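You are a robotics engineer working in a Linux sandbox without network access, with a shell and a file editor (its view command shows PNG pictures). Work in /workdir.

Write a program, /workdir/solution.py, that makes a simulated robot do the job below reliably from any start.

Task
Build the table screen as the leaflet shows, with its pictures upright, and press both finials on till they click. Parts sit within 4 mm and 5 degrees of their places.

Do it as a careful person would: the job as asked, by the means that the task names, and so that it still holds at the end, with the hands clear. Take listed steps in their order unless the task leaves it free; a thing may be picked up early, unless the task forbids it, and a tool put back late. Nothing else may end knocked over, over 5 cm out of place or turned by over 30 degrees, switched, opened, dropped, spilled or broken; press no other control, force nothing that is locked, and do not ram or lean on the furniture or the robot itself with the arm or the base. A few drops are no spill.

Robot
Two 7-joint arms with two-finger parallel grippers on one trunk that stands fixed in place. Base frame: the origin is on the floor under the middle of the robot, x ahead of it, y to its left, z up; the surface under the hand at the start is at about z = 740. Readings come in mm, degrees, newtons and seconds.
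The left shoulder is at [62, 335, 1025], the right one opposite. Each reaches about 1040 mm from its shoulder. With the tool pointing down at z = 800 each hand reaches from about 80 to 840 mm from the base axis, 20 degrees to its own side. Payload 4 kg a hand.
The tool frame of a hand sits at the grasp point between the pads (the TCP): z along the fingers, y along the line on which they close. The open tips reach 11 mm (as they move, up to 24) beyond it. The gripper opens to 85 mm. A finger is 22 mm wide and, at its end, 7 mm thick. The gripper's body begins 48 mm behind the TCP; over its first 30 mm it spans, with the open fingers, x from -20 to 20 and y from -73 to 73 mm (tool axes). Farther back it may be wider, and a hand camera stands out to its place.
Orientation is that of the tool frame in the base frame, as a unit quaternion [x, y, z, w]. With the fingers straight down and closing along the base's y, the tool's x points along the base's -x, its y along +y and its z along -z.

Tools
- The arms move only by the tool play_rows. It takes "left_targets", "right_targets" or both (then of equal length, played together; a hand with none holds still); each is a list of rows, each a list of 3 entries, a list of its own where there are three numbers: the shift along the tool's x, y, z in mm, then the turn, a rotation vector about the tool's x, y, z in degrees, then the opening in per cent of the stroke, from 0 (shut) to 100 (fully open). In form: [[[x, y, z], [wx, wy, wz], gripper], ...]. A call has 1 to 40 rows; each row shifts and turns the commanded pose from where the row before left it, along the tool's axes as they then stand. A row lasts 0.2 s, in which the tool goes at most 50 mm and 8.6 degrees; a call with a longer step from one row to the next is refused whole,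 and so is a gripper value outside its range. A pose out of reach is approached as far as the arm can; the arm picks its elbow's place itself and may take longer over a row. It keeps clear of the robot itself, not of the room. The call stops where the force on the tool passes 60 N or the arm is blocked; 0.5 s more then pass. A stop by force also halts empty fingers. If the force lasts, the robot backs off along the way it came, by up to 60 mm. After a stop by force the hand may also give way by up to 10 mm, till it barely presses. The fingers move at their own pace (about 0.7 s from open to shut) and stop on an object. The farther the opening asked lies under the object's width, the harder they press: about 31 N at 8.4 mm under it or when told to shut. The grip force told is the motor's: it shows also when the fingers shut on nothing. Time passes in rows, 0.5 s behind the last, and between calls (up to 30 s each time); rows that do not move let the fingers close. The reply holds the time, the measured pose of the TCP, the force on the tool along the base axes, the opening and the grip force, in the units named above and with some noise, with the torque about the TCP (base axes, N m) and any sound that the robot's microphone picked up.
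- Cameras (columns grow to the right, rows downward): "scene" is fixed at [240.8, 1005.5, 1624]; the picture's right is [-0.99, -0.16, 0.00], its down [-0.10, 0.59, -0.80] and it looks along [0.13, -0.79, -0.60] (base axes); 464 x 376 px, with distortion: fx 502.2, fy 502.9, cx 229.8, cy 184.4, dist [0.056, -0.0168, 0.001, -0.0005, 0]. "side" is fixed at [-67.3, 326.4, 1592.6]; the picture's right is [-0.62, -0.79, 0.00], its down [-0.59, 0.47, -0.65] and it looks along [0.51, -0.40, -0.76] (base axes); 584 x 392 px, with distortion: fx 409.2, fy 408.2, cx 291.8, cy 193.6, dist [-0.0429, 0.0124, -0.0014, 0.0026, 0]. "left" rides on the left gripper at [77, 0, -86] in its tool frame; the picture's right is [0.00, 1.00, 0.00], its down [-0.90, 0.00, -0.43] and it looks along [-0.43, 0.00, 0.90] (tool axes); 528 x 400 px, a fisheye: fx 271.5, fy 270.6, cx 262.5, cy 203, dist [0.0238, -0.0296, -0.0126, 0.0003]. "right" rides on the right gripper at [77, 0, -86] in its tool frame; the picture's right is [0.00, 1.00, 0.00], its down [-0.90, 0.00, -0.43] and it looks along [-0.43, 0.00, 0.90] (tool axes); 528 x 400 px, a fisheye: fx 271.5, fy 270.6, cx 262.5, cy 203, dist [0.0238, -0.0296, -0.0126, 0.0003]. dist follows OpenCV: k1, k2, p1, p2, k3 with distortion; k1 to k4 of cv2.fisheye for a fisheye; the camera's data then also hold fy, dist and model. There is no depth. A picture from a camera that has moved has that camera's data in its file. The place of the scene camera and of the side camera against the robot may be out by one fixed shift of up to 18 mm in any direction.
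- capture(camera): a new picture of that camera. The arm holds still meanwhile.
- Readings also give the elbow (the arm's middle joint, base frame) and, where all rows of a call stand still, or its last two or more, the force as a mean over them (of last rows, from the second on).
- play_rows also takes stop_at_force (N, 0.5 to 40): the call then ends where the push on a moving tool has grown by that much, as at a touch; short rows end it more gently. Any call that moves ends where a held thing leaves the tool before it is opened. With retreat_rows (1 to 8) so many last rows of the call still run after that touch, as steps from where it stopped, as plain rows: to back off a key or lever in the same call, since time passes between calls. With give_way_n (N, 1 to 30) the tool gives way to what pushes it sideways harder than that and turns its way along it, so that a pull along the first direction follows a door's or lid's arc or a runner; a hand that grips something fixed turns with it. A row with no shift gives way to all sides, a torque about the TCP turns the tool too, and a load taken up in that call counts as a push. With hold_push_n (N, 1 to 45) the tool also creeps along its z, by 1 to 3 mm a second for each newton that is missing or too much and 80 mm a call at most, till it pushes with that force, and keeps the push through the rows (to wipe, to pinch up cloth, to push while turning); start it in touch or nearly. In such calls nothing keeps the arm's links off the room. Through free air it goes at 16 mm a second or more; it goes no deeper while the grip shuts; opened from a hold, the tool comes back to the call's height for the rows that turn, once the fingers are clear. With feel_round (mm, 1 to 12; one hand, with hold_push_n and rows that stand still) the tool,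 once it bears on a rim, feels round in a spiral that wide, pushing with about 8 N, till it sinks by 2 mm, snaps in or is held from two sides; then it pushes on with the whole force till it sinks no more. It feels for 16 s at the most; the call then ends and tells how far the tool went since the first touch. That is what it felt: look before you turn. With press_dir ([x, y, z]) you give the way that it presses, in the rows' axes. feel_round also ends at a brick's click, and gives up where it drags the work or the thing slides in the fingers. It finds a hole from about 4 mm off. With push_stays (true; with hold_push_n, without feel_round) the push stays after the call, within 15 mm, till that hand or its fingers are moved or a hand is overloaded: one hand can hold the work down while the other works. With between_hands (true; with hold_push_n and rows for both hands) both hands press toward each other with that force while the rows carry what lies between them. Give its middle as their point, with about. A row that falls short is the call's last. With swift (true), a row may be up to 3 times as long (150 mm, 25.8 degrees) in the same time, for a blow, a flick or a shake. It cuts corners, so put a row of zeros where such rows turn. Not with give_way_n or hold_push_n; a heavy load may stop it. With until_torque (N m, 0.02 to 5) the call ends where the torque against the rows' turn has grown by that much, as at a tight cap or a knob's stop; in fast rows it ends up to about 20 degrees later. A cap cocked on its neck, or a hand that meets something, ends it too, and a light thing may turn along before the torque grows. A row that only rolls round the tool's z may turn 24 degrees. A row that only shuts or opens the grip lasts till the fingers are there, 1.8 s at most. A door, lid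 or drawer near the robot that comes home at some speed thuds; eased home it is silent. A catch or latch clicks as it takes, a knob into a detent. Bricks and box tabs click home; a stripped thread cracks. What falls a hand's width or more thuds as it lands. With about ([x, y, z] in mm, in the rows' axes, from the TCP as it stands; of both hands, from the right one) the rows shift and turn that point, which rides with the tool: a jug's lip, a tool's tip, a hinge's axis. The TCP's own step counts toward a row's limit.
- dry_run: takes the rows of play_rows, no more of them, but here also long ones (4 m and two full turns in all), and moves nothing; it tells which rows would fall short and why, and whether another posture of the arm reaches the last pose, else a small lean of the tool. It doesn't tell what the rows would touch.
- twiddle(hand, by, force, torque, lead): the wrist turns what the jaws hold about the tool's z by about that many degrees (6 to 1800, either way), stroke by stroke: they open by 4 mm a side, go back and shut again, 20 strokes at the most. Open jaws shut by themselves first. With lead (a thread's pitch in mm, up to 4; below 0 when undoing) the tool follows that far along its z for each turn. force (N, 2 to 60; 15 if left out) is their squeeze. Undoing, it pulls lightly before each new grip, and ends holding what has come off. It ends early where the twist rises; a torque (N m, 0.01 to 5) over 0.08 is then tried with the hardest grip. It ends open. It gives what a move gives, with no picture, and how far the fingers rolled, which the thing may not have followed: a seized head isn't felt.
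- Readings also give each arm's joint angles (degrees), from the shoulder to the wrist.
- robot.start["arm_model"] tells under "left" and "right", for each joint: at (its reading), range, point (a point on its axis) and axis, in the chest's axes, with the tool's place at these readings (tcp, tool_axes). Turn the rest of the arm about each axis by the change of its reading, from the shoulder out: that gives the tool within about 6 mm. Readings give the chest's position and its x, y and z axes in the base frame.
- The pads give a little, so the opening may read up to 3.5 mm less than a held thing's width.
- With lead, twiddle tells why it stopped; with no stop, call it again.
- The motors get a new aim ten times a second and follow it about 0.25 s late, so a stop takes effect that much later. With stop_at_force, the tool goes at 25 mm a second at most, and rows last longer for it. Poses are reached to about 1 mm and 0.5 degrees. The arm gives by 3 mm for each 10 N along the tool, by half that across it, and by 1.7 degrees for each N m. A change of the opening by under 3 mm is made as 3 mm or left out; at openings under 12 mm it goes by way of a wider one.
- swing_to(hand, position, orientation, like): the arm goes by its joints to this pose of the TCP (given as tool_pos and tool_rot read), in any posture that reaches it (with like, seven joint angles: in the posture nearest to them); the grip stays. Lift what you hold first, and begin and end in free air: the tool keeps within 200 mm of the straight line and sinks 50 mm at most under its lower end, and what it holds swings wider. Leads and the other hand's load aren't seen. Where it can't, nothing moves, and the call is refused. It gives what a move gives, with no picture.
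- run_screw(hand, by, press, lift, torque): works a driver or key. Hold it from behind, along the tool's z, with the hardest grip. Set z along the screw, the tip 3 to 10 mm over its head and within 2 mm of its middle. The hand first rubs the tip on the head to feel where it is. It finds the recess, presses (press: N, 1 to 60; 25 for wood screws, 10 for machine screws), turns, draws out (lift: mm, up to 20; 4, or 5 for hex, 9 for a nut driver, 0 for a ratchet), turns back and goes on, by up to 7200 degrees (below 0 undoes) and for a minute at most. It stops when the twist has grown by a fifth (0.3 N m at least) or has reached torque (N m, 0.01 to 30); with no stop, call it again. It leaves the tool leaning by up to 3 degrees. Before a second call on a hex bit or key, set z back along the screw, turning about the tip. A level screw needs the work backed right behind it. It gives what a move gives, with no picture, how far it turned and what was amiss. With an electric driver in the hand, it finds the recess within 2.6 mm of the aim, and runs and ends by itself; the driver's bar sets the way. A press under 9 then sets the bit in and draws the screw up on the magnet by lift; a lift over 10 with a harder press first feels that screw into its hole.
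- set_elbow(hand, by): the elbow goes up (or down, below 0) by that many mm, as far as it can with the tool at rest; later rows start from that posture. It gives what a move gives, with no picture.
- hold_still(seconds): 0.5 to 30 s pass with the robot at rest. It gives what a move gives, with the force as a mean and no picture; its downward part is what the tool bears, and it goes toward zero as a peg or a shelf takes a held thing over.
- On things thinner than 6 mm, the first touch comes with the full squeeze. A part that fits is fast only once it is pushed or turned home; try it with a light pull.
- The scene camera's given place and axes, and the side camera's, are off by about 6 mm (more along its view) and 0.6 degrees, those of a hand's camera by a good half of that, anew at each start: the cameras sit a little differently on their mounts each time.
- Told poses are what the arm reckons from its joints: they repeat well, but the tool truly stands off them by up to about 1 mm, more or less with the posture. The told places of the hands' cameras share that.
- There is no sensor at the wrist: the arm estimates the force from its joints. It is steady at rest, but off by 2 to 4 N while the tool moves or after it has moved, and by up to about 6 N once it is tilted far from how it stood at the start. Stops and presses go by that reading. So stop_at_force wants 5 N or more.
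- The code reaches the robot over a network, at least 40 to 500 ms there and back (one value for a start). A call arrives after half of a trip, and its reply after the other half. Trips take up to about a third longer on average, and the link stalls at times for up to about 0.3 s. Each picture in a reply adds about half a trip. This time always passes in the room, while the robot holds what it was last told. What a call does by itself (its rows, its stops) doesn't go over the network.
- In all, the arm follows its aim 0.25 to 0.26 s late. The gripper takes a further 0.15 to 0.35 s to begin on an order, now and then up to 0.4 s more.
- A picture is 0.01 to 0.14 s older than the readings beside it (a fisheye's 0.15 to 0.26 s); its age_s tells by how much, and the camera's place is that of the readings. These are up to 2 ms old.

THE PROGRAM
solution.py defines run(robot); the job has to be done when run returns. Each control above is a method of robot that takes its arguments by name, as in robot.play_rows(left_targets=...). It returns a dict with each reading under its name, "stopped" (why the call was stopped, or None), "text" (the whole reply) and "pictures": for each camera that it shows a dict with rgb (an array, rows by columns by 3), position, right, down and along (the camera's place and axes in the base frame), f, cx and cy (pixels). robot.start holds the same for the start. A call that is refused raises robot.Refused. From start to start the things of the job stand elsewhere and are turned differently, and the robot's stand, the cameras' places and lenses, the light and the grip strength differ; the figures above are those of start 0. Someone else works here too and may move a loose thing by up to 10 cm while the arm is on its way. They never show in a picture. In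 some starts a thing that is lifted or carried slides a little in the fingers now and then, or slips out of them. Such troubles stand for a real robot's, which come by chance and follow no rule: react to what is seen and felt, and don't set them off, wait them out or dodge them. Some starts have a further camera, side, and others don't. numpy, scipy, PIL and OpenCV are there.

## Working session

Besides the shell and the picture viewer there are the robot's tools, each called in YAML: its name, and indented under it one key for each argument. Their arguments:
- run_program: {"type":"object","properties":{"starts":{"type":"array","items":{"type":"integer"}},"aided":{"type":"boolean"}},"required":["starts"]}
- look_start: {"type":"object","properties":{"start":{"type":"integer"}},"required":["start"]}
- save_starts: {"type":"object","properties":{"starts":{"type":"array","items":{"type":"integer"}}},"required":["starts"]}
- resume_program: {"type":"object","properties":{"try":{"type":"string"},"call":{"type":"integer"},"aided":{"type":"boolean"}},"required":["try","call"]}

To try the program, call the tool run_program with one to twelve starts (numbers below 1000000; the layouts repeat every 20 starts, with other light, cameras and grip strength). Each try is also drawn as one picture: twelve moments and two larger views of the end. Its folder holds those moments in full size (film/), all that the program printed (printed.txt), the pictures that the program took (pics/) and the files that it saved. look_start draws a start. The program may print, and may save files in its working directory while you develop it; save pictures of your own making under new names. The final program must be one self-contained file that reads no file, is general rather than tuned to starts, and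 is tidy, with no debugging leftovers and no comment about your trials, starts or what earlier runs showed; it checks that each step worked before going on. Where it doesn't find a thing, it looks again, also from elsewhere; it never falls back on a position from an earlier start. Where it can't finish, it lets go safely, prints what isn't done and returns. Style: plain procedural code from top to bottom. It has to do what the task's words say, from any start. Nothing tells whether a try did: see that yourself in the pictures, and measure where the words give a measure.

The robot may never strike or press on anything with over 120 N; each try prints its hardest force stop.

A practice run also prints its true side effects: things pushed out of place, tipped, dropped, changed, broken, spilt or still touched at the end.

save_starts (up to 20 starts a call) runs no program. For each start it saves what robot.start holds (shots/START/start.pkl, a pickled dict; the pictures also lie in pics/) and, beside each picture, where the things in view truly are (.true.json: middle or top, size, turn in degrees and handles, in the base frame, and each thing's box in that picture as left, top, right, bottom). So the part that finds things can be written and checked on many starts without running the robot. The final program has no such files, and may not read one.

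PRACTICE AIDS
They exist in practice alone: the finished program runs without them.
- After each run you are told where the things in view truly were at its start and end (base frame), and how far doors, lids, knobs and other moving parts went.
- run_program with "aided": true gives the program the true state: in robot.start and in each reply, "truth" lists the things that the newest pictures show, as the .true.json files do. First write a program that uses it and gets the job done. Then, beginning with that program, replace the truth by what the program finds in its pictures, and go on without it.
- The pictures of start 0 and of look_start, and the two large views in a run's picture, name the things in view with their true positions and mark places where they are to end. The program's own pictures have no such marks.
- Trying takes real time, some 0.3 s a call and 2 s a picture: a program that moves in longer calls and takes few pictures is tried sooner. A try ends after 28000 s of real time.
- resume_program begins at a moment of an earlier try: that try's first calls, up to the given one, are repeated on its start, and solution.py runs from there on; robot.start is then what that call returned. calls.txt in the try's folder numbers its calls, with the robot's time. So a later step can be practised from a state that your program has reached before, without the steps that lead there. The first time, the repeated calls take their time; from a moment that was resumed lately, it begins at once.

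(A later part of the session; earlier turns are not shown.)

```bash
cd /workdir; cat src/d_finding.py
```

```text
# ---------------------------------------------------------------- finding things

MAIN_STUFFS = {"post board": [FELT], "panel board": [FELT], "leaflet": [PAPER], "finial": [BRASS],
               "narrow panel": [ENAMEL, BRASS], "plum panel": [ENAMEL, BRASS]}
WHOLE_TABLE = (170, 900), (-720, 720)
BACK_OF_TABLE = (480, 1100), (-600, 600)
ON_TABLE = np.array([8, 8, 0, 0, 0, 5.0])
MATCH = 0.38
SURE_MATCH = 0.52
CLOSE_MATCH = 0.7
chance = np.random.default_rng(0)


def grid(xs, ys, height):
    x, y = np.meshgrid(xs, ys)
    return np.dstack([x, y, np.full(x.shape, float(height))])


def learn_table_looks(view):
    pixels = project(view, grid(np.arange(350, 650, 8), np.arange(-450, 550, 8), TABLE))
    looks = sample(view["looks"], pixels)[in_picture(view, pixels) & (pixels[..., 1] < 235)]
    low, high = np.percentile(looks[:, 2], [55, 90])
    arms[view["hand"]]["table looks"] = np.median(looks[(looks[:, 2] > low) & (looks[:, 2] < high)], axis=0)


def likeness(view, kind):
    """For each pixel, from 0 to 1, how much it looks like the main stuff of this kind of thing."""
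    _, red, yellow = (view["looks"] - arms[view["hand"]]["table looks"]).transpose(2, 0, 1)
    bright = view["looks"][..., 0] - np.percentile(view["looks"][:235, :, 0], 60)
    grey = np.minimum(-0.8 * yellow - 0.2, 2.5 - 1.5 * abs(red))
    levels = {WOOD: red - 0.9, BRASS: (yellow - 0.7 * red - 1.7) / 1.5, FELT: np.minimum(grey, -1.2 * bright - 0.3),
              PAPER: np.minimum(grey, bright + 2), ENAMEL: np.maximum(-red - 0.9, -yellow - 3.5)}
    return np.clip(np.max([levels[stuff] for stuff in MAIN_STUFFS.get(kind, [WOOD])], axis=0), 0, 1).astype(np.float32)


def find_wall(view):
    """The wall begins where the table's colour ends on the right."""
    ys = np.arange(-900, -380, 4)
    pixels = project(view, grid(np.arange(400, 600, 10), ys, TABLE))
    seen = in_picture(view, pixels).all(1)
    ys, yellow = ys[seen], np.median(sample(view["looks"], pixels)[seen, :, 2], axis=1)
    rise = yellow[6:] - yellow[:-6]
    return thing("wall", shift(0, ys[rise.argmax() + 3 if rise.max() > 0.6 else 0], TABLE))


def unhidden(view, items):
    """The pixels in which neither the gripper nor one of the items shows."""
    rows, columns = view["rgb"].shape[:2]
    pixels = grid(np.arange(1.5, columns, 4), np.arange(1.5, rows, 4), 0)[..., :2]
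    owner = cast(view["pose"][:3, 3], to_rays(view, pixels.reshape(-1, 2)), items + [view["gripper"]])[2]
    free = cv2.erode((owner < 0).reshape(pixels.shape[:2]).astype(np.float32), np.ones((2, 2)))
    return cv2.resize(free, (columns, rows))


def unexplained(kind, views):
    """For each view: how much each pixel looks like this kind of thing, and whether nothing known is there."""
    known = [item for item in scene if item["kind"] not in ("table", *(RACKS if kind not in RACKS else ()))]
    return [(view, likeness(view, kind), unhidden(view, known)) for view in views]


def coloured(kind, stuff):
    return np.isin(stuff, MAIN_STUFFS.get(kind, [WOOD]) + [DARK])


def top_view(kind, rest, cell):
    """Points over and around a resting thing, with weights: above zero where its main stuff should show."""
    form = SHAPES[kind]
    pose = shift(*-carry(rest, form["middle"])[:2], -carry(rest, form["corners"])[:, 2].min()) @ rest
    span = np.arange(-form["radius"] - 4 * cell, form["radius"] + 4 * cell, cell / 2)
    points, eye = grid(span, span, 0), 1e5 * UP
    distance, stuff, _ = (a.reshape(points.shape[:2]) for a in cast(eye, unit(points.reshape(-1, 3) - eye), [thing(kind, pose)]))
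    inside = coloured(kind, stuff)
    away, nearest = distance_transform_edt(~inside, return_indices=True)
    points[..., 2] = (eye[2] - distance)[tuple(nearest)]
    inside &= points[..., 2] < 110
    around = (away > 1) & (away < 6) & (points[..., 2] < 110)
    return pose, points[inside | around], (inside / inside.sum() - 0.7 * around / around.sum())[inside | around]


def search(kind, views, area, count):
    """The poses in which a resting thing of this kind would best explain colours that nothing known explains."""
    cell = np.clip(SHAPES[kind]["radius"] / 28, 2, 10)
    xs, ys = (np.arange(*limits, cell) for limits in (BACK_OF_TABLE if kind == "leaflet" else area))
    images = unexplained(kind, views)

    @lru_cache(maxsize=None)
    def evidence(level):
        points, total, weight = grid(xs, ys, TABLE + BOARD / 2 + level * 2.5 * cell), 0.0, 0.1
        for view, like, free in images:
            pixels = project(view, points)
            trust = sample(free, pixels) * in_picture(view, pixels) * (
                400 / np.linalg.norm(points - view["pose"][:3, 3], axis=-1)) ** 2
            total, weight = total + trust * sample(like, pixels), weight + trust
        return (total / weight).astype(np.float32)

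    peaks = []
    for rest in RESTS.get(kind, [turn()]):
        pose, points, weights = top_view(kind, rest, cell)
        levels, half = np.round(points[:, 2] / (2.5 * cell)), int(np.linalg.norm(points[:, :2], axis=1).max() / cell) + 1
        for yaw in range(0, 360, 20 if kind == "finial" else 5):
            columns, rows = (np.round(carry(turn(z=yaw), points)[:, :2] / cell).astype(int) + half).T
            score = 0.0
            for level in np.unique(levels):
                kernel = np.zeros((2 * half + 1,) * 2, np.float32)
                np.add.at(kernel, (rows, columns), weights * (levels == level))
                score = score + cv2.filter2D(evidence(level), -1, kernel, borderType=cv2.BORDER_CONSTANT)
            row, column = np.unravel_index(score.argmax(), score.shape)
            peaks.append((score.max(), shift(xs[column], ys[row], TABLE) @ turn(z=yaw) @ pose))
    return [laid_down(kind, pose) for pose in best_distinct(kind, [peak for peak in peaks if peak[0] > 0.15], count)]


def best_distinct(kind, peaks, count):
    """Of some (score, pose), the poses with the best scores that are not much alike."""
    peaks, chosen = sorted(peaks, key=lambda peak: -peak[0]), []
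    for score, pose in peaks:
        item = thing(kind, pose)
        if score > 0.6 * peaks[0][0] and len(chosen) < count and all(
                np.any(np.array(gap(likest(item, other), other)) > (30, 25)) for other in chosen):
            chosen.append(pose)
    return chosen


def skin(kind):
    """Points spread evenly over a part's coloured faces, from its middle, and the axis along which each one faces."""
    form, points, normals = SHAPES[kind], [], []
    span = np.arange(-20, 21) * np.sqrt(form["half"] @ np.roll(form["half"], 1) / 25)
    for normal in np.vstack([np.eye(3), -np.eye(3)]):
        eye, across = form["middle"] + 1e5 * normal, frame(form["middle"], normal, np.roll(normal, 1))
        rays = unit(carry(across, grid(span, span, 0).reshape(-1, 3)) - eye)
        distance, stuff, _ = cast(eye, rays, [thing(kind, np.eye(4))])
        points += list((eye + rays * distance[:, None])[coloured(kind, stuff)] - form["middle"])
        normals += [normal] * (len(points) - len(normals))
    return np.array(points), np.array(normals)


def search_freely(kind, views, area, count):
    """The same as search for a part that may stand or lean anyhow: poses drawn by chance are improved step by step."""
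    images = [(view, free * (like - 0.45)) for view, like, free in unexplained(kind, views)]
    points, normals = skin(kind)

    def gain(spots, facing=None):
        total = -1.0 * (spots[..., 2] < TABLE - 2)
        for view, image in images:
            pixels, towards = project(view, spots), (view["pose"][:3, 3] - spots) / 200
            size = 1 if facing is None else np.maximum(0, (facing * unit(towards)).sum(-1)) / (towards ** 2).sum(-1)
            total += size * in_picture(view, pixels) * sample(image, pixels)
        return total

    spots = chance.uniform(*np.array([*area, (TABLE, TABLE + 220)]).T, (600, 600, 3))
    spots = spots.reshape(-1, 3)[np.argsort(-gain(spots).ravel())[:50]]
    turns = np.tile(np.eye(3), (len(spots), 1, 1))
    for spread in np.geomspace(1, 0.03, 16):
        steps = chance.normal(size=(len(spots), 40, 6)) * spread * np.minimum(1, np.arange(40))[:, None]
        spots = spots[:, None] + steps[..., :3] * SHAPES[kind]["radius"] / 4
        turns = turns[:, None] @ Rotation.from_rotvec(1.5 * steps[..., 3:].reshape(-1, 3)).as_matrix().reshape(-1, 40, 3, 3)
        across = turns.reshape(-1, 3, 3).transpose(0, 2, 1)
        gains = gain(points @ across + spots.reshape(-1, 1, 3), normals @ across).sum(1).reshape(-1, 40)
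        gains, spots, turns = (values[np.arange(len(gains)), gains.argmax(1)] for values in (gains, spots, turns))
    poses = [frame(spot, axes[:, 2], axes[:, 1]) @ shift(*-SHAPES[kind]["middle"]) for spot, axes in zip(spots, turns)]
    return best_distinct(kind, zip(gains, poses), count)


def laid_down(kind, pose):
    """A pose on the table, or on a board if the thing's middle is over one."""
    middle = np.r_[carry(pose, SHAPES[kind]["middle"])[:2], TABLE + 1]
    on_board = kind in RESTS and any(distance_to(item, middle) < 0 for item in scene if item["kind"] in RACKS)
    return shift(z=BOARD * on_board) @ pose


def looseness(item, may_tilt=True):
    """A pivot in the item's middle and how far the item may be from its supposed pose."""
    if not may_tilt:
        return shift(*middle_of(item)), ON_TABLE
    pivot = item["pose"] @ shift(*item["shape"]["middle"])
    return pivot, np.array([3, 3, 3, 8, 8, 0] if item["kind"] == "finial" else [4, 4, 4, 3, 6, 6.0])


def nearest_views(views, point, count=5):
    seeing = [view for view in views if in_picture(view, project(view, point))]
    return sorted(seeing, key=lambda view: np.linalg.norm(view["pose"][:3, 3] - point))[:count]


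def tilts_to_try(kind, views, pose):
    """Whether a thing is fitted as level as it is supposed to be, free to tilt, or both."""
    if kind not in RESTS or len(views) == 1:
        return [False]
    rests = any(np.allclose(abs(pose[2, :3]), abs(rest[2, :3]), atol=0.002) for rest in RESTS[kind] + [turn()])
    return [False, True] if rests else [True]


def best_match(kind, views, guesses, riders=()):
    """Fits a thing, with the parts that ride on it, from each guess. Gives the best, or None if it is poor.

    A part is taken to have tilted or risen from its guess only if that fits clearly better."""
    best, best_share = None, MATCH if kind in RESTS or kind == "base" else 0.25
    for pose, may_tilt in ((pose, tilt) for pose in guesses for tilt in tilts_to_try(kind, views, pose)):
        item = thing(kind, pose)
        items = [item] + [thing(part, pose @ seat) for part, seat in riders]
        near = nearest_views(views, middle_of(item))
        if near:
            shares = fit(near, items, scene, [(items, *looseness(item, may_tilt))])
            item["share"] = (shares[0] + np.mean(shares[1:] or shares)) / 2 - 0.07 * may_tilt
            if kind == "finial" and abs(item["pose"][2, 2]) < 0.95:
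                item["pose"] = frame(item["pose"][:3, 3], item["pose"][:3, 2], np.cross(UP, item["pose"][:3, 2]))
            if kind == "middle rail" and abs(item["pose"][2, 2]) < 0.7:
                item["share"] -= 0.08
            if item["share"] > best_share and not any(
                    distance_to(other, middle_of(item)) < 0 for other in scene if other["kind"] in ("base", *RESTS)):
                best, best_share = item, item["share"]
    return best


def best_of(views, item, guesses, freedom):
    """Fits a part from each guess and leaves it at the best; poses near the first guess are favoured.
    Gives the share met."""
    results, middle = [], shift(*item["shape"]["middle"])
    for pose in guesses:
        item["pose"] = pose
        share = fit(views, [item], scene + [view["gripper"] for view in views], [([item], *freedom)], ((8, 5, 3), (3, 2)))[0]
        distance, angle = gap(guesses[0] @ middle, item["pose"] @ middle)
        results.append((share - min(0.1, 0.004 * distance) - min(0.18, 0.01 * angle), share, item["pose"]))
    _, share, item["pose"] = max(results, key=lambda result: result[0])
    return share


def fingertips(views):
    return [{"shape": fingertip_shape(view["width"]), "pose": view["gripper"]["pose"], "view": view} for view in views]


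def find_fingertips(views):
    """A first idea of how a camera sits on its hand: the shift at which the dark fingertips stand out best."""
    view, arm = views[0], arms[views[0]["hand"]]
    edges = outline(view, fingertips(views)[0], [])
    brightness = np.max([one["looks"][..., 0] for one in views], axis=0)
    shifts = np.array(list(product(range(-14, 15), range(-14, 15), range(-20, 21, 2))), float)
    first, second = (sample(brightness, to_pixels(view, carry(arm["fingers"], edges["points"] + side * edges["sideways"])
                                                  - shifts[:, None])) for side in (-0.7, 0.7))
    arm["lens"] = shift(*shifts[np.clip((second - first) * edges["change"][:, 0], -3, 3).sum(1).argmax()])
    arm["fingers"] = inverse(arm["lens"]) @ arm["fingers"]
    for view in views:
        corrected(view)


def calibrate(views):
    """Finds how each camera truly sits on its hand, from the fingertips and from things seen from several sides."""
    marks, tips = [item for item in scene if item["kind"] in ("base", *RACKS)], fingertips(views)
    freedoms = [([item], None, ON_TABLE + [0, 0, 1, 0, 0, 0]) for item in marks]
    freedoms += [([view], None, [0.4, 0.4, 0.4, 0.04, 0.04, 0.04]) for view in views]
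    for hand in HANDS:
        freedoms += [([view for view in views if view["hand"] == hand], None, [4, 4, 4, 0.5, 0.5, 0.5])]
        freedoms += [([tip for tip in tips if tip["view"]["hand"] == hand], None, [0.2, 0.2, 0.2, 0, 0, 0])]
    freedoms += [([tip], None, [0.2, 0.2, 0.2, 0, 0, 0]) for tip in tips]
    fit(views, marks + tips, scene, freedoms, ((14, 9, 6, 4), (4, 3, 2), (2, 2)))
    for hand, arm in arms.items():
        own = [tip for tip in tips if tip["view"]["hand"] == hand]
        arm["lens"] = nudge(np.mean([step_between(tip["view"]["told"], tip["view"]["pose"]) for tip in own], axis=0))
        arm["fingers"] = nudge(np.mean([step_between(tip["view"]["pose"], tip["pose"]) for tip in own], axis=0))
    for view in views:
        corrected(view)
    for item in marks:
        item["pose"][2, 3] = TABLE


def of_kind(kind):
    return [item for item in scene if item["kind"] == kind]


def the_base():
    return of_kind("base")[0]


def holder():
    return next((hand for hand in HANDS if arms[hand]["held"]), None)


def seated():
    return [item for item in scene if "seat" in item]


def set_base(pose):
    """Stands the base level on the table, with its parts in their seats."""
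    the_base()["pose"] = shift(*pose[:2, 3], TABLE) @ turn(z=heading(pose[:3, 0]))
    for part in seated():
        part["pose"] = the_base()["pose"] @ part["seat"]


def find_base(views, area):
    """Finds the base anew, with the parts that are on it. Tells whether it could."""
    old, parts = the_base(), seated()
    before = scene[:]
    scene[:] = things_about(old, *parts)
    guesses = [likest(thing("base", pose), old["pose"]) for pose in search("base", views, area, 2)]
    found = best_match("base", views, [old["pose"]] + guesses + [pose @ turn(z=180) for pose in guesses if parts],
                       [(part["kind"], part["seat"]) for part in parts])
    scene[:] = before
    if found:
        set_base(found["pose"])
    return found is not None


def sits_in(views, item, seat):
    """Whether the pictures show this part home in its seat; if so it counts as seated from now on."""
    place = the_base()["pose"] @ seat
    share = best_of(views, item, [shift(z=up) @ place for up in range(0, 50, 7)], (place, [0.2, 0.2, 3, 0.05, 1.5, 0.1]))
    step, least = step_between(place, item["pose"]), SURE_MATCH if item["kind"] in ("middle rail", "plum panel") else MATCH
    if share < least or not -6 < step[2] < 3 or np.linalg.norm(step[:2]) > 3 or np.linalg.norm(step[3:5]) > 4:
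        return False
    item["seat"], item["pose"] = seat, place
    return True


def find_loose(kind, views, guesses, area):
    """The best fit of a loose part: as guessed, resting somewhere in the area or, failing that, in any pose there."""
    found = best_match(kind, views, guesses + search(kind, views, area, 5))
    if found and found["share"] > CLOSE_MATCH:
        return found
    leaning = best_match(kind, views, search_freely(kind, views, area, 10))
    return max(filter(None, (found, leaning)), key=lambda item: item["share"], default=None)


def number_missing(kind):
    return sum(part == kind for part, _ in SEATS) - len(of_kind(kind))


def find_parts(views, places):
    """Adds the loose parts to the scene: first those that are in their supposed (kind, pose), then the others."""
    kinds = "post", "plum panel", "narrow panel", "brace", "top rail", "middle rail", "finial"
    guesses = {kind: [pose for part, pose in places if part == kind] for kind in kinds}
    for kind in kinds:
        for pose in guesses[kind]:
            item = number_missing(kind) and best_match(kind, views, [pose])
            if item and item["share"] > SURE_MATCH:
                scene.append(item)
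    for kind in kinds:
        for _ in range(number_missing(kind)):
            item = find_loose(kind, views, guesses[kind], WHOLE_TABLE)
            if item:
                scene.append(item)


def survey(robot, lean=0):
    """Looks the table over with the free hands and finds all things anew; with a part in hand, the base alone."""
    wall, views = of_kind("wall")[0], []
    for hand in HANDS:
        if where(hand)[2, 3] < 1030 or arms[hand]["held"]:
            park(robot, hand)
    unseen = thing("unseen things", shift(z=TABLE))
    scene.append(unseen)
    try:
        for hand, side in SIDE.items():
            if arms[hand]["held"]:
                continue
            set_opening(robot, hand, 85.0)
            for x, y, yaw in ((470, 130, 0), (470, 430, 0), (520, 110, 180), (520, 420, 180)):
                y = max(side * y, wall["pose"][1, 3] + 170)
                poses = [tool_at(x + lean, y, 1060, yaw + side * (lean + extra)) for extra in (0, 25, 50)]
                reach(robot, hand, next((pose for pose in poses if reachable(hand, [pose], scene)), poses[0]))
                views += look(robot, hand)
    finally:
        scene[:] = things_about(unseen)
    if holder() is None:
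        recognise(views)
    elif not find_base(views, WHOLE_TABLE):
        raise Trouble("the base is not to be seen")


def recognise(views):
    old = scene[:]
    first_time = not of_kind("base")
    scene[:] = [item for item in old if item["kind"] in ("table", "wall", "mast", "base") or "seat" in item]
    if first_time:
        for hand in HANDS:
            find_fingertips([view for view in views if view["hand"] == hand])
        scene.extend(thing("base", pose) for pose in search("base", views, WHOLE_TABLE, 1))
        calibrate(views)
    if not of_kind("base") or not find_base(views, WHOLE_TABLE):
        scene[:] = old
        raise Trouble("the base is not to be seen")
    slots = []
    for kind in ("leaflet", *RACKS):
        riders = [rider for rider in RACKS.get(kind, ()) if any(
            item["kind"] == rider[0] and "seat" not in item for item in old) or first_time]
        guesses = [item["pose"] for item in old if item["kind"] == kind] + search(kind, views, WHOLE_TABLE, 5)
        item = best_match(kind, views, guesses, riders)
        if item:
            scene.append(item)
            slots += [(part, item["pose"] @ slot) for part, slot in RACKS.get(kind, ())]
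    slots += [(item["kind"], item["pose"]) for item in old if item["kind"] in RESTS and "seat" not in item]
    if first_time:
        calibrate(views)
    else:
        kind, seat = SEATS[len(seated())]
        item = thing(kind, the_base()["pose"] @ seat)
        if (kind != "finial" or clicked()) and sits_in(nearest_views(views, middle_of(item)), item, seat):
            scene.append(item)
        else:
            slots.append((kind, the_base()["pose"] @ seat))
    find_parts(views, slots)
```

```bash
cd /workdir; cat src/e_grasping.py
```

```text
# ---------------------------------------------------------------- taking hold

X, Y, Z = np.eye(3)
LEANS = (0, 8, -8, 16, -16, 30, -30)
WIDE_LEANS = (0, 15, -15, 30, -30)
STEEP_LEANS = (0, 25, -25, 50, -50, 75, -75)
# Places to hold each part: a point in it, the line on which the fingers close, the ways they may come from,
# the width there, how far the fingertips pass the point, and how the hand may lean about the closing line.
HOLDS = {
    "brace": [((-6, 0, 36), Y, [-Z], 10, (12,), LEANS + (60, -60, 90)), ((4.5, 0, 8), X, [Y, -Y], 45, (3,), (0,)),
              ((4, 0, 6), Y, [X, -X], 10, (4,), WIDE_LEANS)],
    "post": [((0, 0, 146), line, [-Z], 20, (14,), LEANS) for line in (X, Y)]
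    + [((0, 0, z), line, [way, -way], 20, (7, 4), WIDE_LEANS) for z in (100, 60) for line, way in ((X, Y), (Y, X))],
    "narrow panel": [((0, 0, 30), Y, [-Z], 6, (6, 1), LEANS)]
    + [((45 * s, 0, 20), Z, [Y, -Y], 40, (1.5,), (0,)) for s in SIDES]
    + [((68 * s, 0, 20), Y, [-s * X], 6, (8,), STEEP_LEANS) for s in SIDES],
    "middle rail": [((x, 0, 7), Y, [-Z, Z], 16.5, (4.5, 2.5), LEANS) for x in (0, 15, -15, 35, -35, 55, -55)]
    + [((x, 0, 7), Z, [Y, -Y], 14, (6,), (0,)) for x in (48, -48)],
    "plum panel": [((x, 0, 90), Y, [-Z], 6, (14,), LEANS) for x in (0, 45, -45)]
    + [((68 * s, 0, z), Y, [-s * X], 6, (10, 5), STEEP_LEANS) for z in (52, 12, 92) for s in SIDES]
    + [((0, 0, 52 + 44 * s), Y, [-s * Z], 6, (10, 5), STEEP_LEANS[:3]) for s in SIDES],
    "top rail": [((x, 0, 6), Y, [-Z], 22, (3.5, 1.5), LEANS) for x in (0, 25, -25, 55, -55)]
    + [((x, 0, 6), Z, [Y, -Y], 12, (7, 3), WIDE_LEANS[:3]) for x in (64, -64, 85, -85)],
    "finial": [((0, 0, z), Y, [X], 18, (7, 5), WIDE_LEANS) for z in (18, 15.5)] + [((0, 0, 12), Y, [-Z], 18, (9,), (0,))],
}
STAND_OFF = 65.0
failed_holds = []
failed_seatings = {hand: [] for hand in HANDS}


def count_near(pose, poses):
    return sum(np.all(np.array(gap(pose, one)) < (3, 10)) for one in poses)


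@lru_cache(maxsize=None)
def grasps(kind):
    """All the ways to hold a part, the best first: the tool's pose in the part, and the width held."""
    found = []
    for rank, (point, closing, ways, width, bites, leans) in enumerate(HOLDS[kind]):
        for way, lean, bite, side in product(ways, leans, bites, SIDES):
            along = carry(turn(*closing * lean), way)
            pose = frame(point + along * (bite - tip_reach(width)), along, side * closing)
            if clearance(hand_at(pose, width + 12), [thing(kind, np.eye(4))]) > 2:
                cost = 3 * rank + (leans.index(lean) + 1) // 2 + bites.index(bite) + 0.5 * (pose[2, 0] < -0.5)
                found.append({"cost": cost, "pose": pose, "width": width, "point": np.array(point, float), "rough": False})
    return sorted(found, key=lambda grasp: grasp["cost"])


def pinch_at(item, spot, others):
    """A rough hold, drawn by chance, in which the fingertips just pass a spot on a part; None if it is no good."""
    (yaw, aside, bite), (lean, roll) = chance.uniform((0, -9, 2), (360, 9, 9)), chance.normal(size=2) * (20, 14)
    tips = tool_at(*spot, yaw, lean) @ turn(x=roll) @ shift(aside, 0, bite)
    points = carry(inverse(tips) @ item["pose"], item["shape"]["points"])
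    points = points[(abs(points[:, 0]) < 11) & (points[:, 2] < 0)]
    low, high = points[:, 1].min(), points[:, 1].max()
    points = points[(abs(points[:, 0]) < 9) & (points[:, 2] < -2)]
    first, second = points[points[:, 1] < low + 0.7], points[points[:, 1] > high - 0.7]
    skew, width = np.linalg.norm(unit(second - first[:, None])[..., ::2], axis=-1).min(initial=1), high - low
    if not 5 < width < 78 or skew > 0.6:
        return None
    pose = tips @ shift(0, (low + high) / 2, -tip_reach(width))
    room = clearance(hand_at(pose, width + 6), others)
    if room < 1.2 or clearance(hand_at(pose, width + 6), [item]) < 2:
        return None
    depth = min(6, -first[:, 2].min(), -second[:, 2].min())
    lever = np.linalg.norm(carry(inverse(tips), middle_of(item))[::2])
    cost = 20 * skew + lever / 8 + abs(lean) / 10 + abs(roll) / 5 - 1.5 * depth - 2 * min(room, 4)
    return {"cost": cost, "pose": inverse(item["pose"]) @ pose, "width": width, "rough": True, "info": (round(lean), round(roll), round(depth, 1), round(room, 1), round(skew, 2), round(lever))}


def pinches(item):
    """Rough holds, the best first. They only serve to lift a part out of a tight spot."""
    points, others = carry(item["pose"], item["shape"]["points"]), things_about(item)
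    spots = chance.choice(points[points[:, 2] > points[:, 2].min() + 3], 80000)
    found = islice(filter(None, (pinch_at(item, spot, others) for spot in spots)), 150)
    return sorted(found, key=lambda grasp: grasp["cost"])


def present_grasp(hand):
    return {"pose": inverse(arms[hand]["grip"]), "width": arms[hand]["width"], "rough": False}


def grasp_pose(item, grasp):
    """The tool's pose for a grasp of a part as it lies. Where the part lies nearly level, or the hand would have to
    come in too flat, the closing line is turned towards the level, and the part follows as the fingers shut."""
    pose = item["pose"] @ grasp["pose"]
    closing = pose[:3, 1]
    tilt = np.degrees(np.arcsin(min(1.0, abs(closing[2]))))
    if grasp["rough"] or tilt > 24 and pose[2, 2] < -0.55:
        return pose
    point = carry(item["pose"], grasp["point"])
    axis = unit(np.cross(closing, closing * [1, 1, 0]) if tilt < 24 else np.cross(pose[:3, 2], -UP))
    return shift(*point) @ turn(*min(tilt, 33) * axis) @ shift(*-point) @ pose


def way_in(pose):
    return [pose @ shift(z=-back) for back in (0, 12, 25, 45, STAND_OFF)]


def open_above(pose, width, others):
    """Whether the hand can come straight down to a pose."""
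    return all(clearance(hand_at(shift(z=up) @ pose, width), others) > 4.5 for up in range(0, 240, 30))


def room_to_take(hand, item, grasp):
    """The opening with which the hand can get at a part in this way and how awkward that is, or None."""
    pose, others = grasp_pose(item, grasp), things_about(item)
    if pose[2, 2] > -0.5 or clearance(hand_at(pose, grasp["width"]), others) < 0.8:
        return None
    failures = sum(count_near(pose @ same, failed_holds) for same in HALF_TURNS)
    for spare in (16, 10, 6):
        opening, above = min(85.0, grasp["width"] + spare), [way_in(pose)[-1], shift(z=55) @ pose]
        if all(clearance(hand_at(one, opening), others + [item]) > 1.2 for one in way_in(pose)):
            effort = strain(hand, [above[0], pose, above[1]], others) + (16 - spare) / 4 + 6 * failures
            return (opening, effort) if effort < np.inf and all(open_above(one, opening, others) for one in above) else None
    return None


def hands_for(item):
    return HANDS if middle_of(item)[1] > 0 else HANDS[::-1]


def around(item, margin):
    return [(value - margin, value + margin) for value in middle_of(item)[:2]]


def find_again(item, find):
    """Puts a loose part where find() has it. Tells how far it is from where it was supposed to be; infinite if lost."""
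    supposed = item["pose"]
    scene[:] = things_about(item)
    found = find()
    scene.append(item)
    if not found:
        return np.inf, np.inf
    item["pose"] = found["pose"] if item["kind"] == "finial" else likest(found, supposed)
    return gap(*(pose @ shift(*item["shape"]["middle"]) for pose in (supposed, item["pose"])))


def look_closely(robot, hand, item):
    views = look(robot, hand)
    return find_again(item, lambda: best_match(item["kind"], views, [item["pose"]]))


def mark_shows(item, views):
    """From -1 to 1, how clearly the pictures show a part's mark where it should be."""
    if item["kind"] not in MARKS:
        return 0.0
    spots, steps, weights = MARKS[item["kind"]]
    points, votes = carry(item["pose"], np.array(spots)[:, None] + [(0, 0, 0), *steps]), []
    for view in views:
        eye, pixels = view["pose"][:3, 3], project(view, points)
        rays, level = points[:, 0] - eye, sample(view["looks"], pixels) @ weights
        seen = in_picture(view, pixels).all(1) & (np.linalg.norm(pixels[:, 1] - pixels[:, 0], axis=1) > 2)
        seen &= cast(eye, unit(rays), scene + [item, view["gripper"]])[0] > np.linalg.norm(rays, axis=1) - 8
        votes += list(np.clip(level[:, 1:].mean(1) - level[:, 0] - 0.8, -1, 1)[seen])
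    return sum(votes) / (len(votes) + 10)


def tell_apart(item, views):
    """The best fit of a part near where it was, with all the ways round tried that look nearly the same."""
    kind, middle = item["kind"], shift(*item["shape"]["middle"])
    found = find_loose(kind, views, [item["pose"]], around(item, 130))
    fits = [best_match(kind, views, [found["pose"] @ middle @ other @ inverse(middle)])
            for other in NEARLY_ALIKE.get(kind, [turn()]) if found]
    return max(filter(None, fits), default=None,
               key=lambda one: one["share"] + 0.1 * mark_shows(one, views) + 0.05 * one["pose"][2, 2])


def viewpoints(item):
    """Hands with three poses each from which they see a loose part close below them, best along its length."""
    middle, others, form = middle_of(item), things_about(item), item["shape"]
    lengthwise = heading(item["pose"][:3, form["half"].argmax()])
    heights = [height for height in (75, 120, 190, 280) if height > form["radius"]]
    for height, hand, yaw in product(heights, hands_for(item), (0, 180, 45, -135, -45, 135, 90, -90)):
        above = tool_at(*middle + height * UP, lengthwise + yaw)
        poses = [above] + [above @ shift(-50, side * (40 + 0.4 * height)) for side in SIDES]
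        eyes = [(pose @ inverse(arms[hand]["fingers"]))[:3, 3] for pose in poses]
        sights = (cast(eye, unit(middle - eye)[None], others)[0][0] - np.linalg.norm(middle - eye) for eye in eyes)
        if (clearance_along(hand, poses + line(*poses[1:], 3), scene) > 20 and strain(hand, poses, others) < 4
                and min(sights) > -10):
            yield hand, poses


def look_around(robot, item):
    """Finds a loose part anew from three sides, with no trust in how it was thought to lie."""
    hand, poses = next(viewpoints(item), (None, None))
    if hand is None:
        return
    reach(robot, hand, poses[0], poses[1:])
    views = []
    for pose in poses:
        go(robot, hand, pose)
        views += look(robot, hand)
    if find_again(item, lambda: tell_apart(item, views))[0] == np.inf:
        raise Trouble(f"the {item['kind']} is no longer where it was")


def stop_pressing(robot, hand):
    if arms[hand]["lag"] > 2:
        move(robot, hand, where(hand), 4)


def let_go(robot, hand, opening=None, rise=0):
    """Opens a little, rises if asked to, and draws back along the fingers."""
    arm = arms[hand]
    arm["held"] = None
    stop_pressing(robot, hand)
    set_opening(robot, hand, opening or min(85.0, arm["width"] + 12))
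    go(robot, hand, shift(z=rise) @ aimed(hand), 4)
    move(robot, hand, aimed(hand) @ shift(z=-STAND_OFF), 8, stop_at_force=10)


def close_on(robot, hand, item, grasp, pose):
    """Goes in, shuts the fingers and checks the width that they hold."""
    arm, opening = arms[hand], arms[hand]["opening"]
    widest = grasp["width"] + 2.5 + 0.3 * gap(item["pose"] @ grasp["pose"], pose)[1]
    try:
        go(robot, hand, pose @ shift(z=-20), 8, stop_at_force=10)
        go(robot, hand, pose, 3, stop_at_force=8)
        set_opening(robot, hand, 0)
        if not (4 if grasp["rough"] else grasp["width"] - 3.5) < arm["width"] < widest:
            raise Trouble(f"the {hand} hand holds {arm['width']:.0f} mm, which is not the {item['kind']}")
    except Trouble:
        failed_holds.append(pose)
        let_go(robot, hand, opening)
        raise
    arm["held"], arm["grip"], arm["first grip"] = item, inverse(grasp["pose"]), inverse(grasp["pose"])


def in_rack(item):
    return any(kind == item["kind"] and gap(item["pose"], board["pose"] @ slot)[0] < 10 and item["pose"][2, 2] > 0.99
               for board in scene for kind, slot in RACKS.get(board["kind"], ()))


def pick_up(robot, item, choose):
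    """Takes a part with the hand and the grasp that choose() gives, chosen anew if it lies otherwise than thought."""
    kind = item["kind"]
    unsure = not in_rack(item)
    for _ in range(5):
        if unsure:
            look_around(robot, item)
        hand, grasp, opening = choose()
        pose = grasp_pose(item, grasp)
        set_opening(robot, hand, opening)
        failed_holds.append(pose)
        reach(robot, hand, way_in(pose)[-1], [pose, shift(z=55) @ pose])
        failed_holds.pop()
        racked = in_rack(item)
        distance, angle = look_closely(robot, hand, item)
        unsure = distance > 8 or angle > 15
        if unsure and racked:
            raise Trouble(f"the {kind} is no longer where it was")
        room = not unsure and room_to_take(hand, item, grasp)
        if room:
            pose = grasp_pose(item, grasp)
            if room[0] < opening:
                set_opening(robot, hand, room[0])
            go(robot, hand, pose @ shift(z=10 - STAND_OFF), 10)
            close_on(robot, hand, item, grasp, pose)
            if move(robot, hand, shift(z=55) @ pose, 5, stop_at_force=20)["stopped"]:
                move(robot, hand, pose, 2, stop_at_force=6)
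                let_go(robot, hand, opening)
                raise Trouble(f"the {kind} did not come up with the hand")
            return hand, grasp
    raise Trouble(f"the {kind} could not be made out")


def places_to_lay(hand):
    """Poses, the nearest first, in which the hand rests its part on a level spot with room around.
    The hand keeps its slant if it points down well enough, so that the part lies as it lay before."""
    arm, others, now = arms[hand], things_about(arms[hand]["held"]), where(hand)
    attitude = shift(*-now[:3, 3]) @ now if now[2, 2] < -0.7 else tool_at(0, 0, 0, heading(-now[:3, 0]))
    part = carry(attitude @ arm["grip"], arm["held"]["shape"]["points"][::4])
    fingers = carry(attitude, np.vstack([hand_shape(round(arm["width"] + more))["corners"] for more in (0, 12)]))
    height = max(0.3 - part[:, 2].min(), 1 - fingers[:, 2].min())
    spots = grid(np.arange(400, 660, 40), np.arange(-480, 500, 40), TABLE).reshape(-1, 3)
    for spot, yaw in product(spots[np.argsort(np.linalg.norm(spots - now[:3, 3], axis=1))], (0, 90, 180, -90)):
        place, eye = shift(*spot) @ turn(z=yaw), spot + 1e5 * UP
        ground = carry(place, part * [1, 1, 0])[:, None] + grid((-30, 0, 30), (-30, 0, 30), 0).reshape(-1, 3)
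        levels = eye[2] - TABLE - cast(eye, unit(ground.reshape(-1, 3) - eye), others)[0]
        pose = place @ shift(z=levels.max() + height) @ attitude
        if (np.ptp(levels) < 1 and levels.max() < BOARD + 1
                and clearance(hand_at(pose, arm["width"] + 12), others) > 0.5
                and open_above(shift(z=15) @ pose, arm["width"] + 12, others)
                and reachable(hand, way_in(pose)[::-4], others)):
            yield pose


def lay_down(robot, hand, suits):
    """Lays the held part down, if possible at a place that suits."""
    item, grip = arms[hand]["held"], arms[hand]["grip"]
    held_at = item["pose"]
    places = list(islice(places_to_lay(hand), 40))
    if not places:
        raise Trouble(f"there is no room to lay the {item['kind']} down")
    for pose in places + places[:1]:
        item["pose"] = pose @ grip
        if suits():
            break
    item["pose"] = held_at
    reach(robot, hand, shift(z=45) @ pose, [pose])
    move(robot, hand, pose, 3, stop_at_force=8)
    let_go(robot, hand)
```

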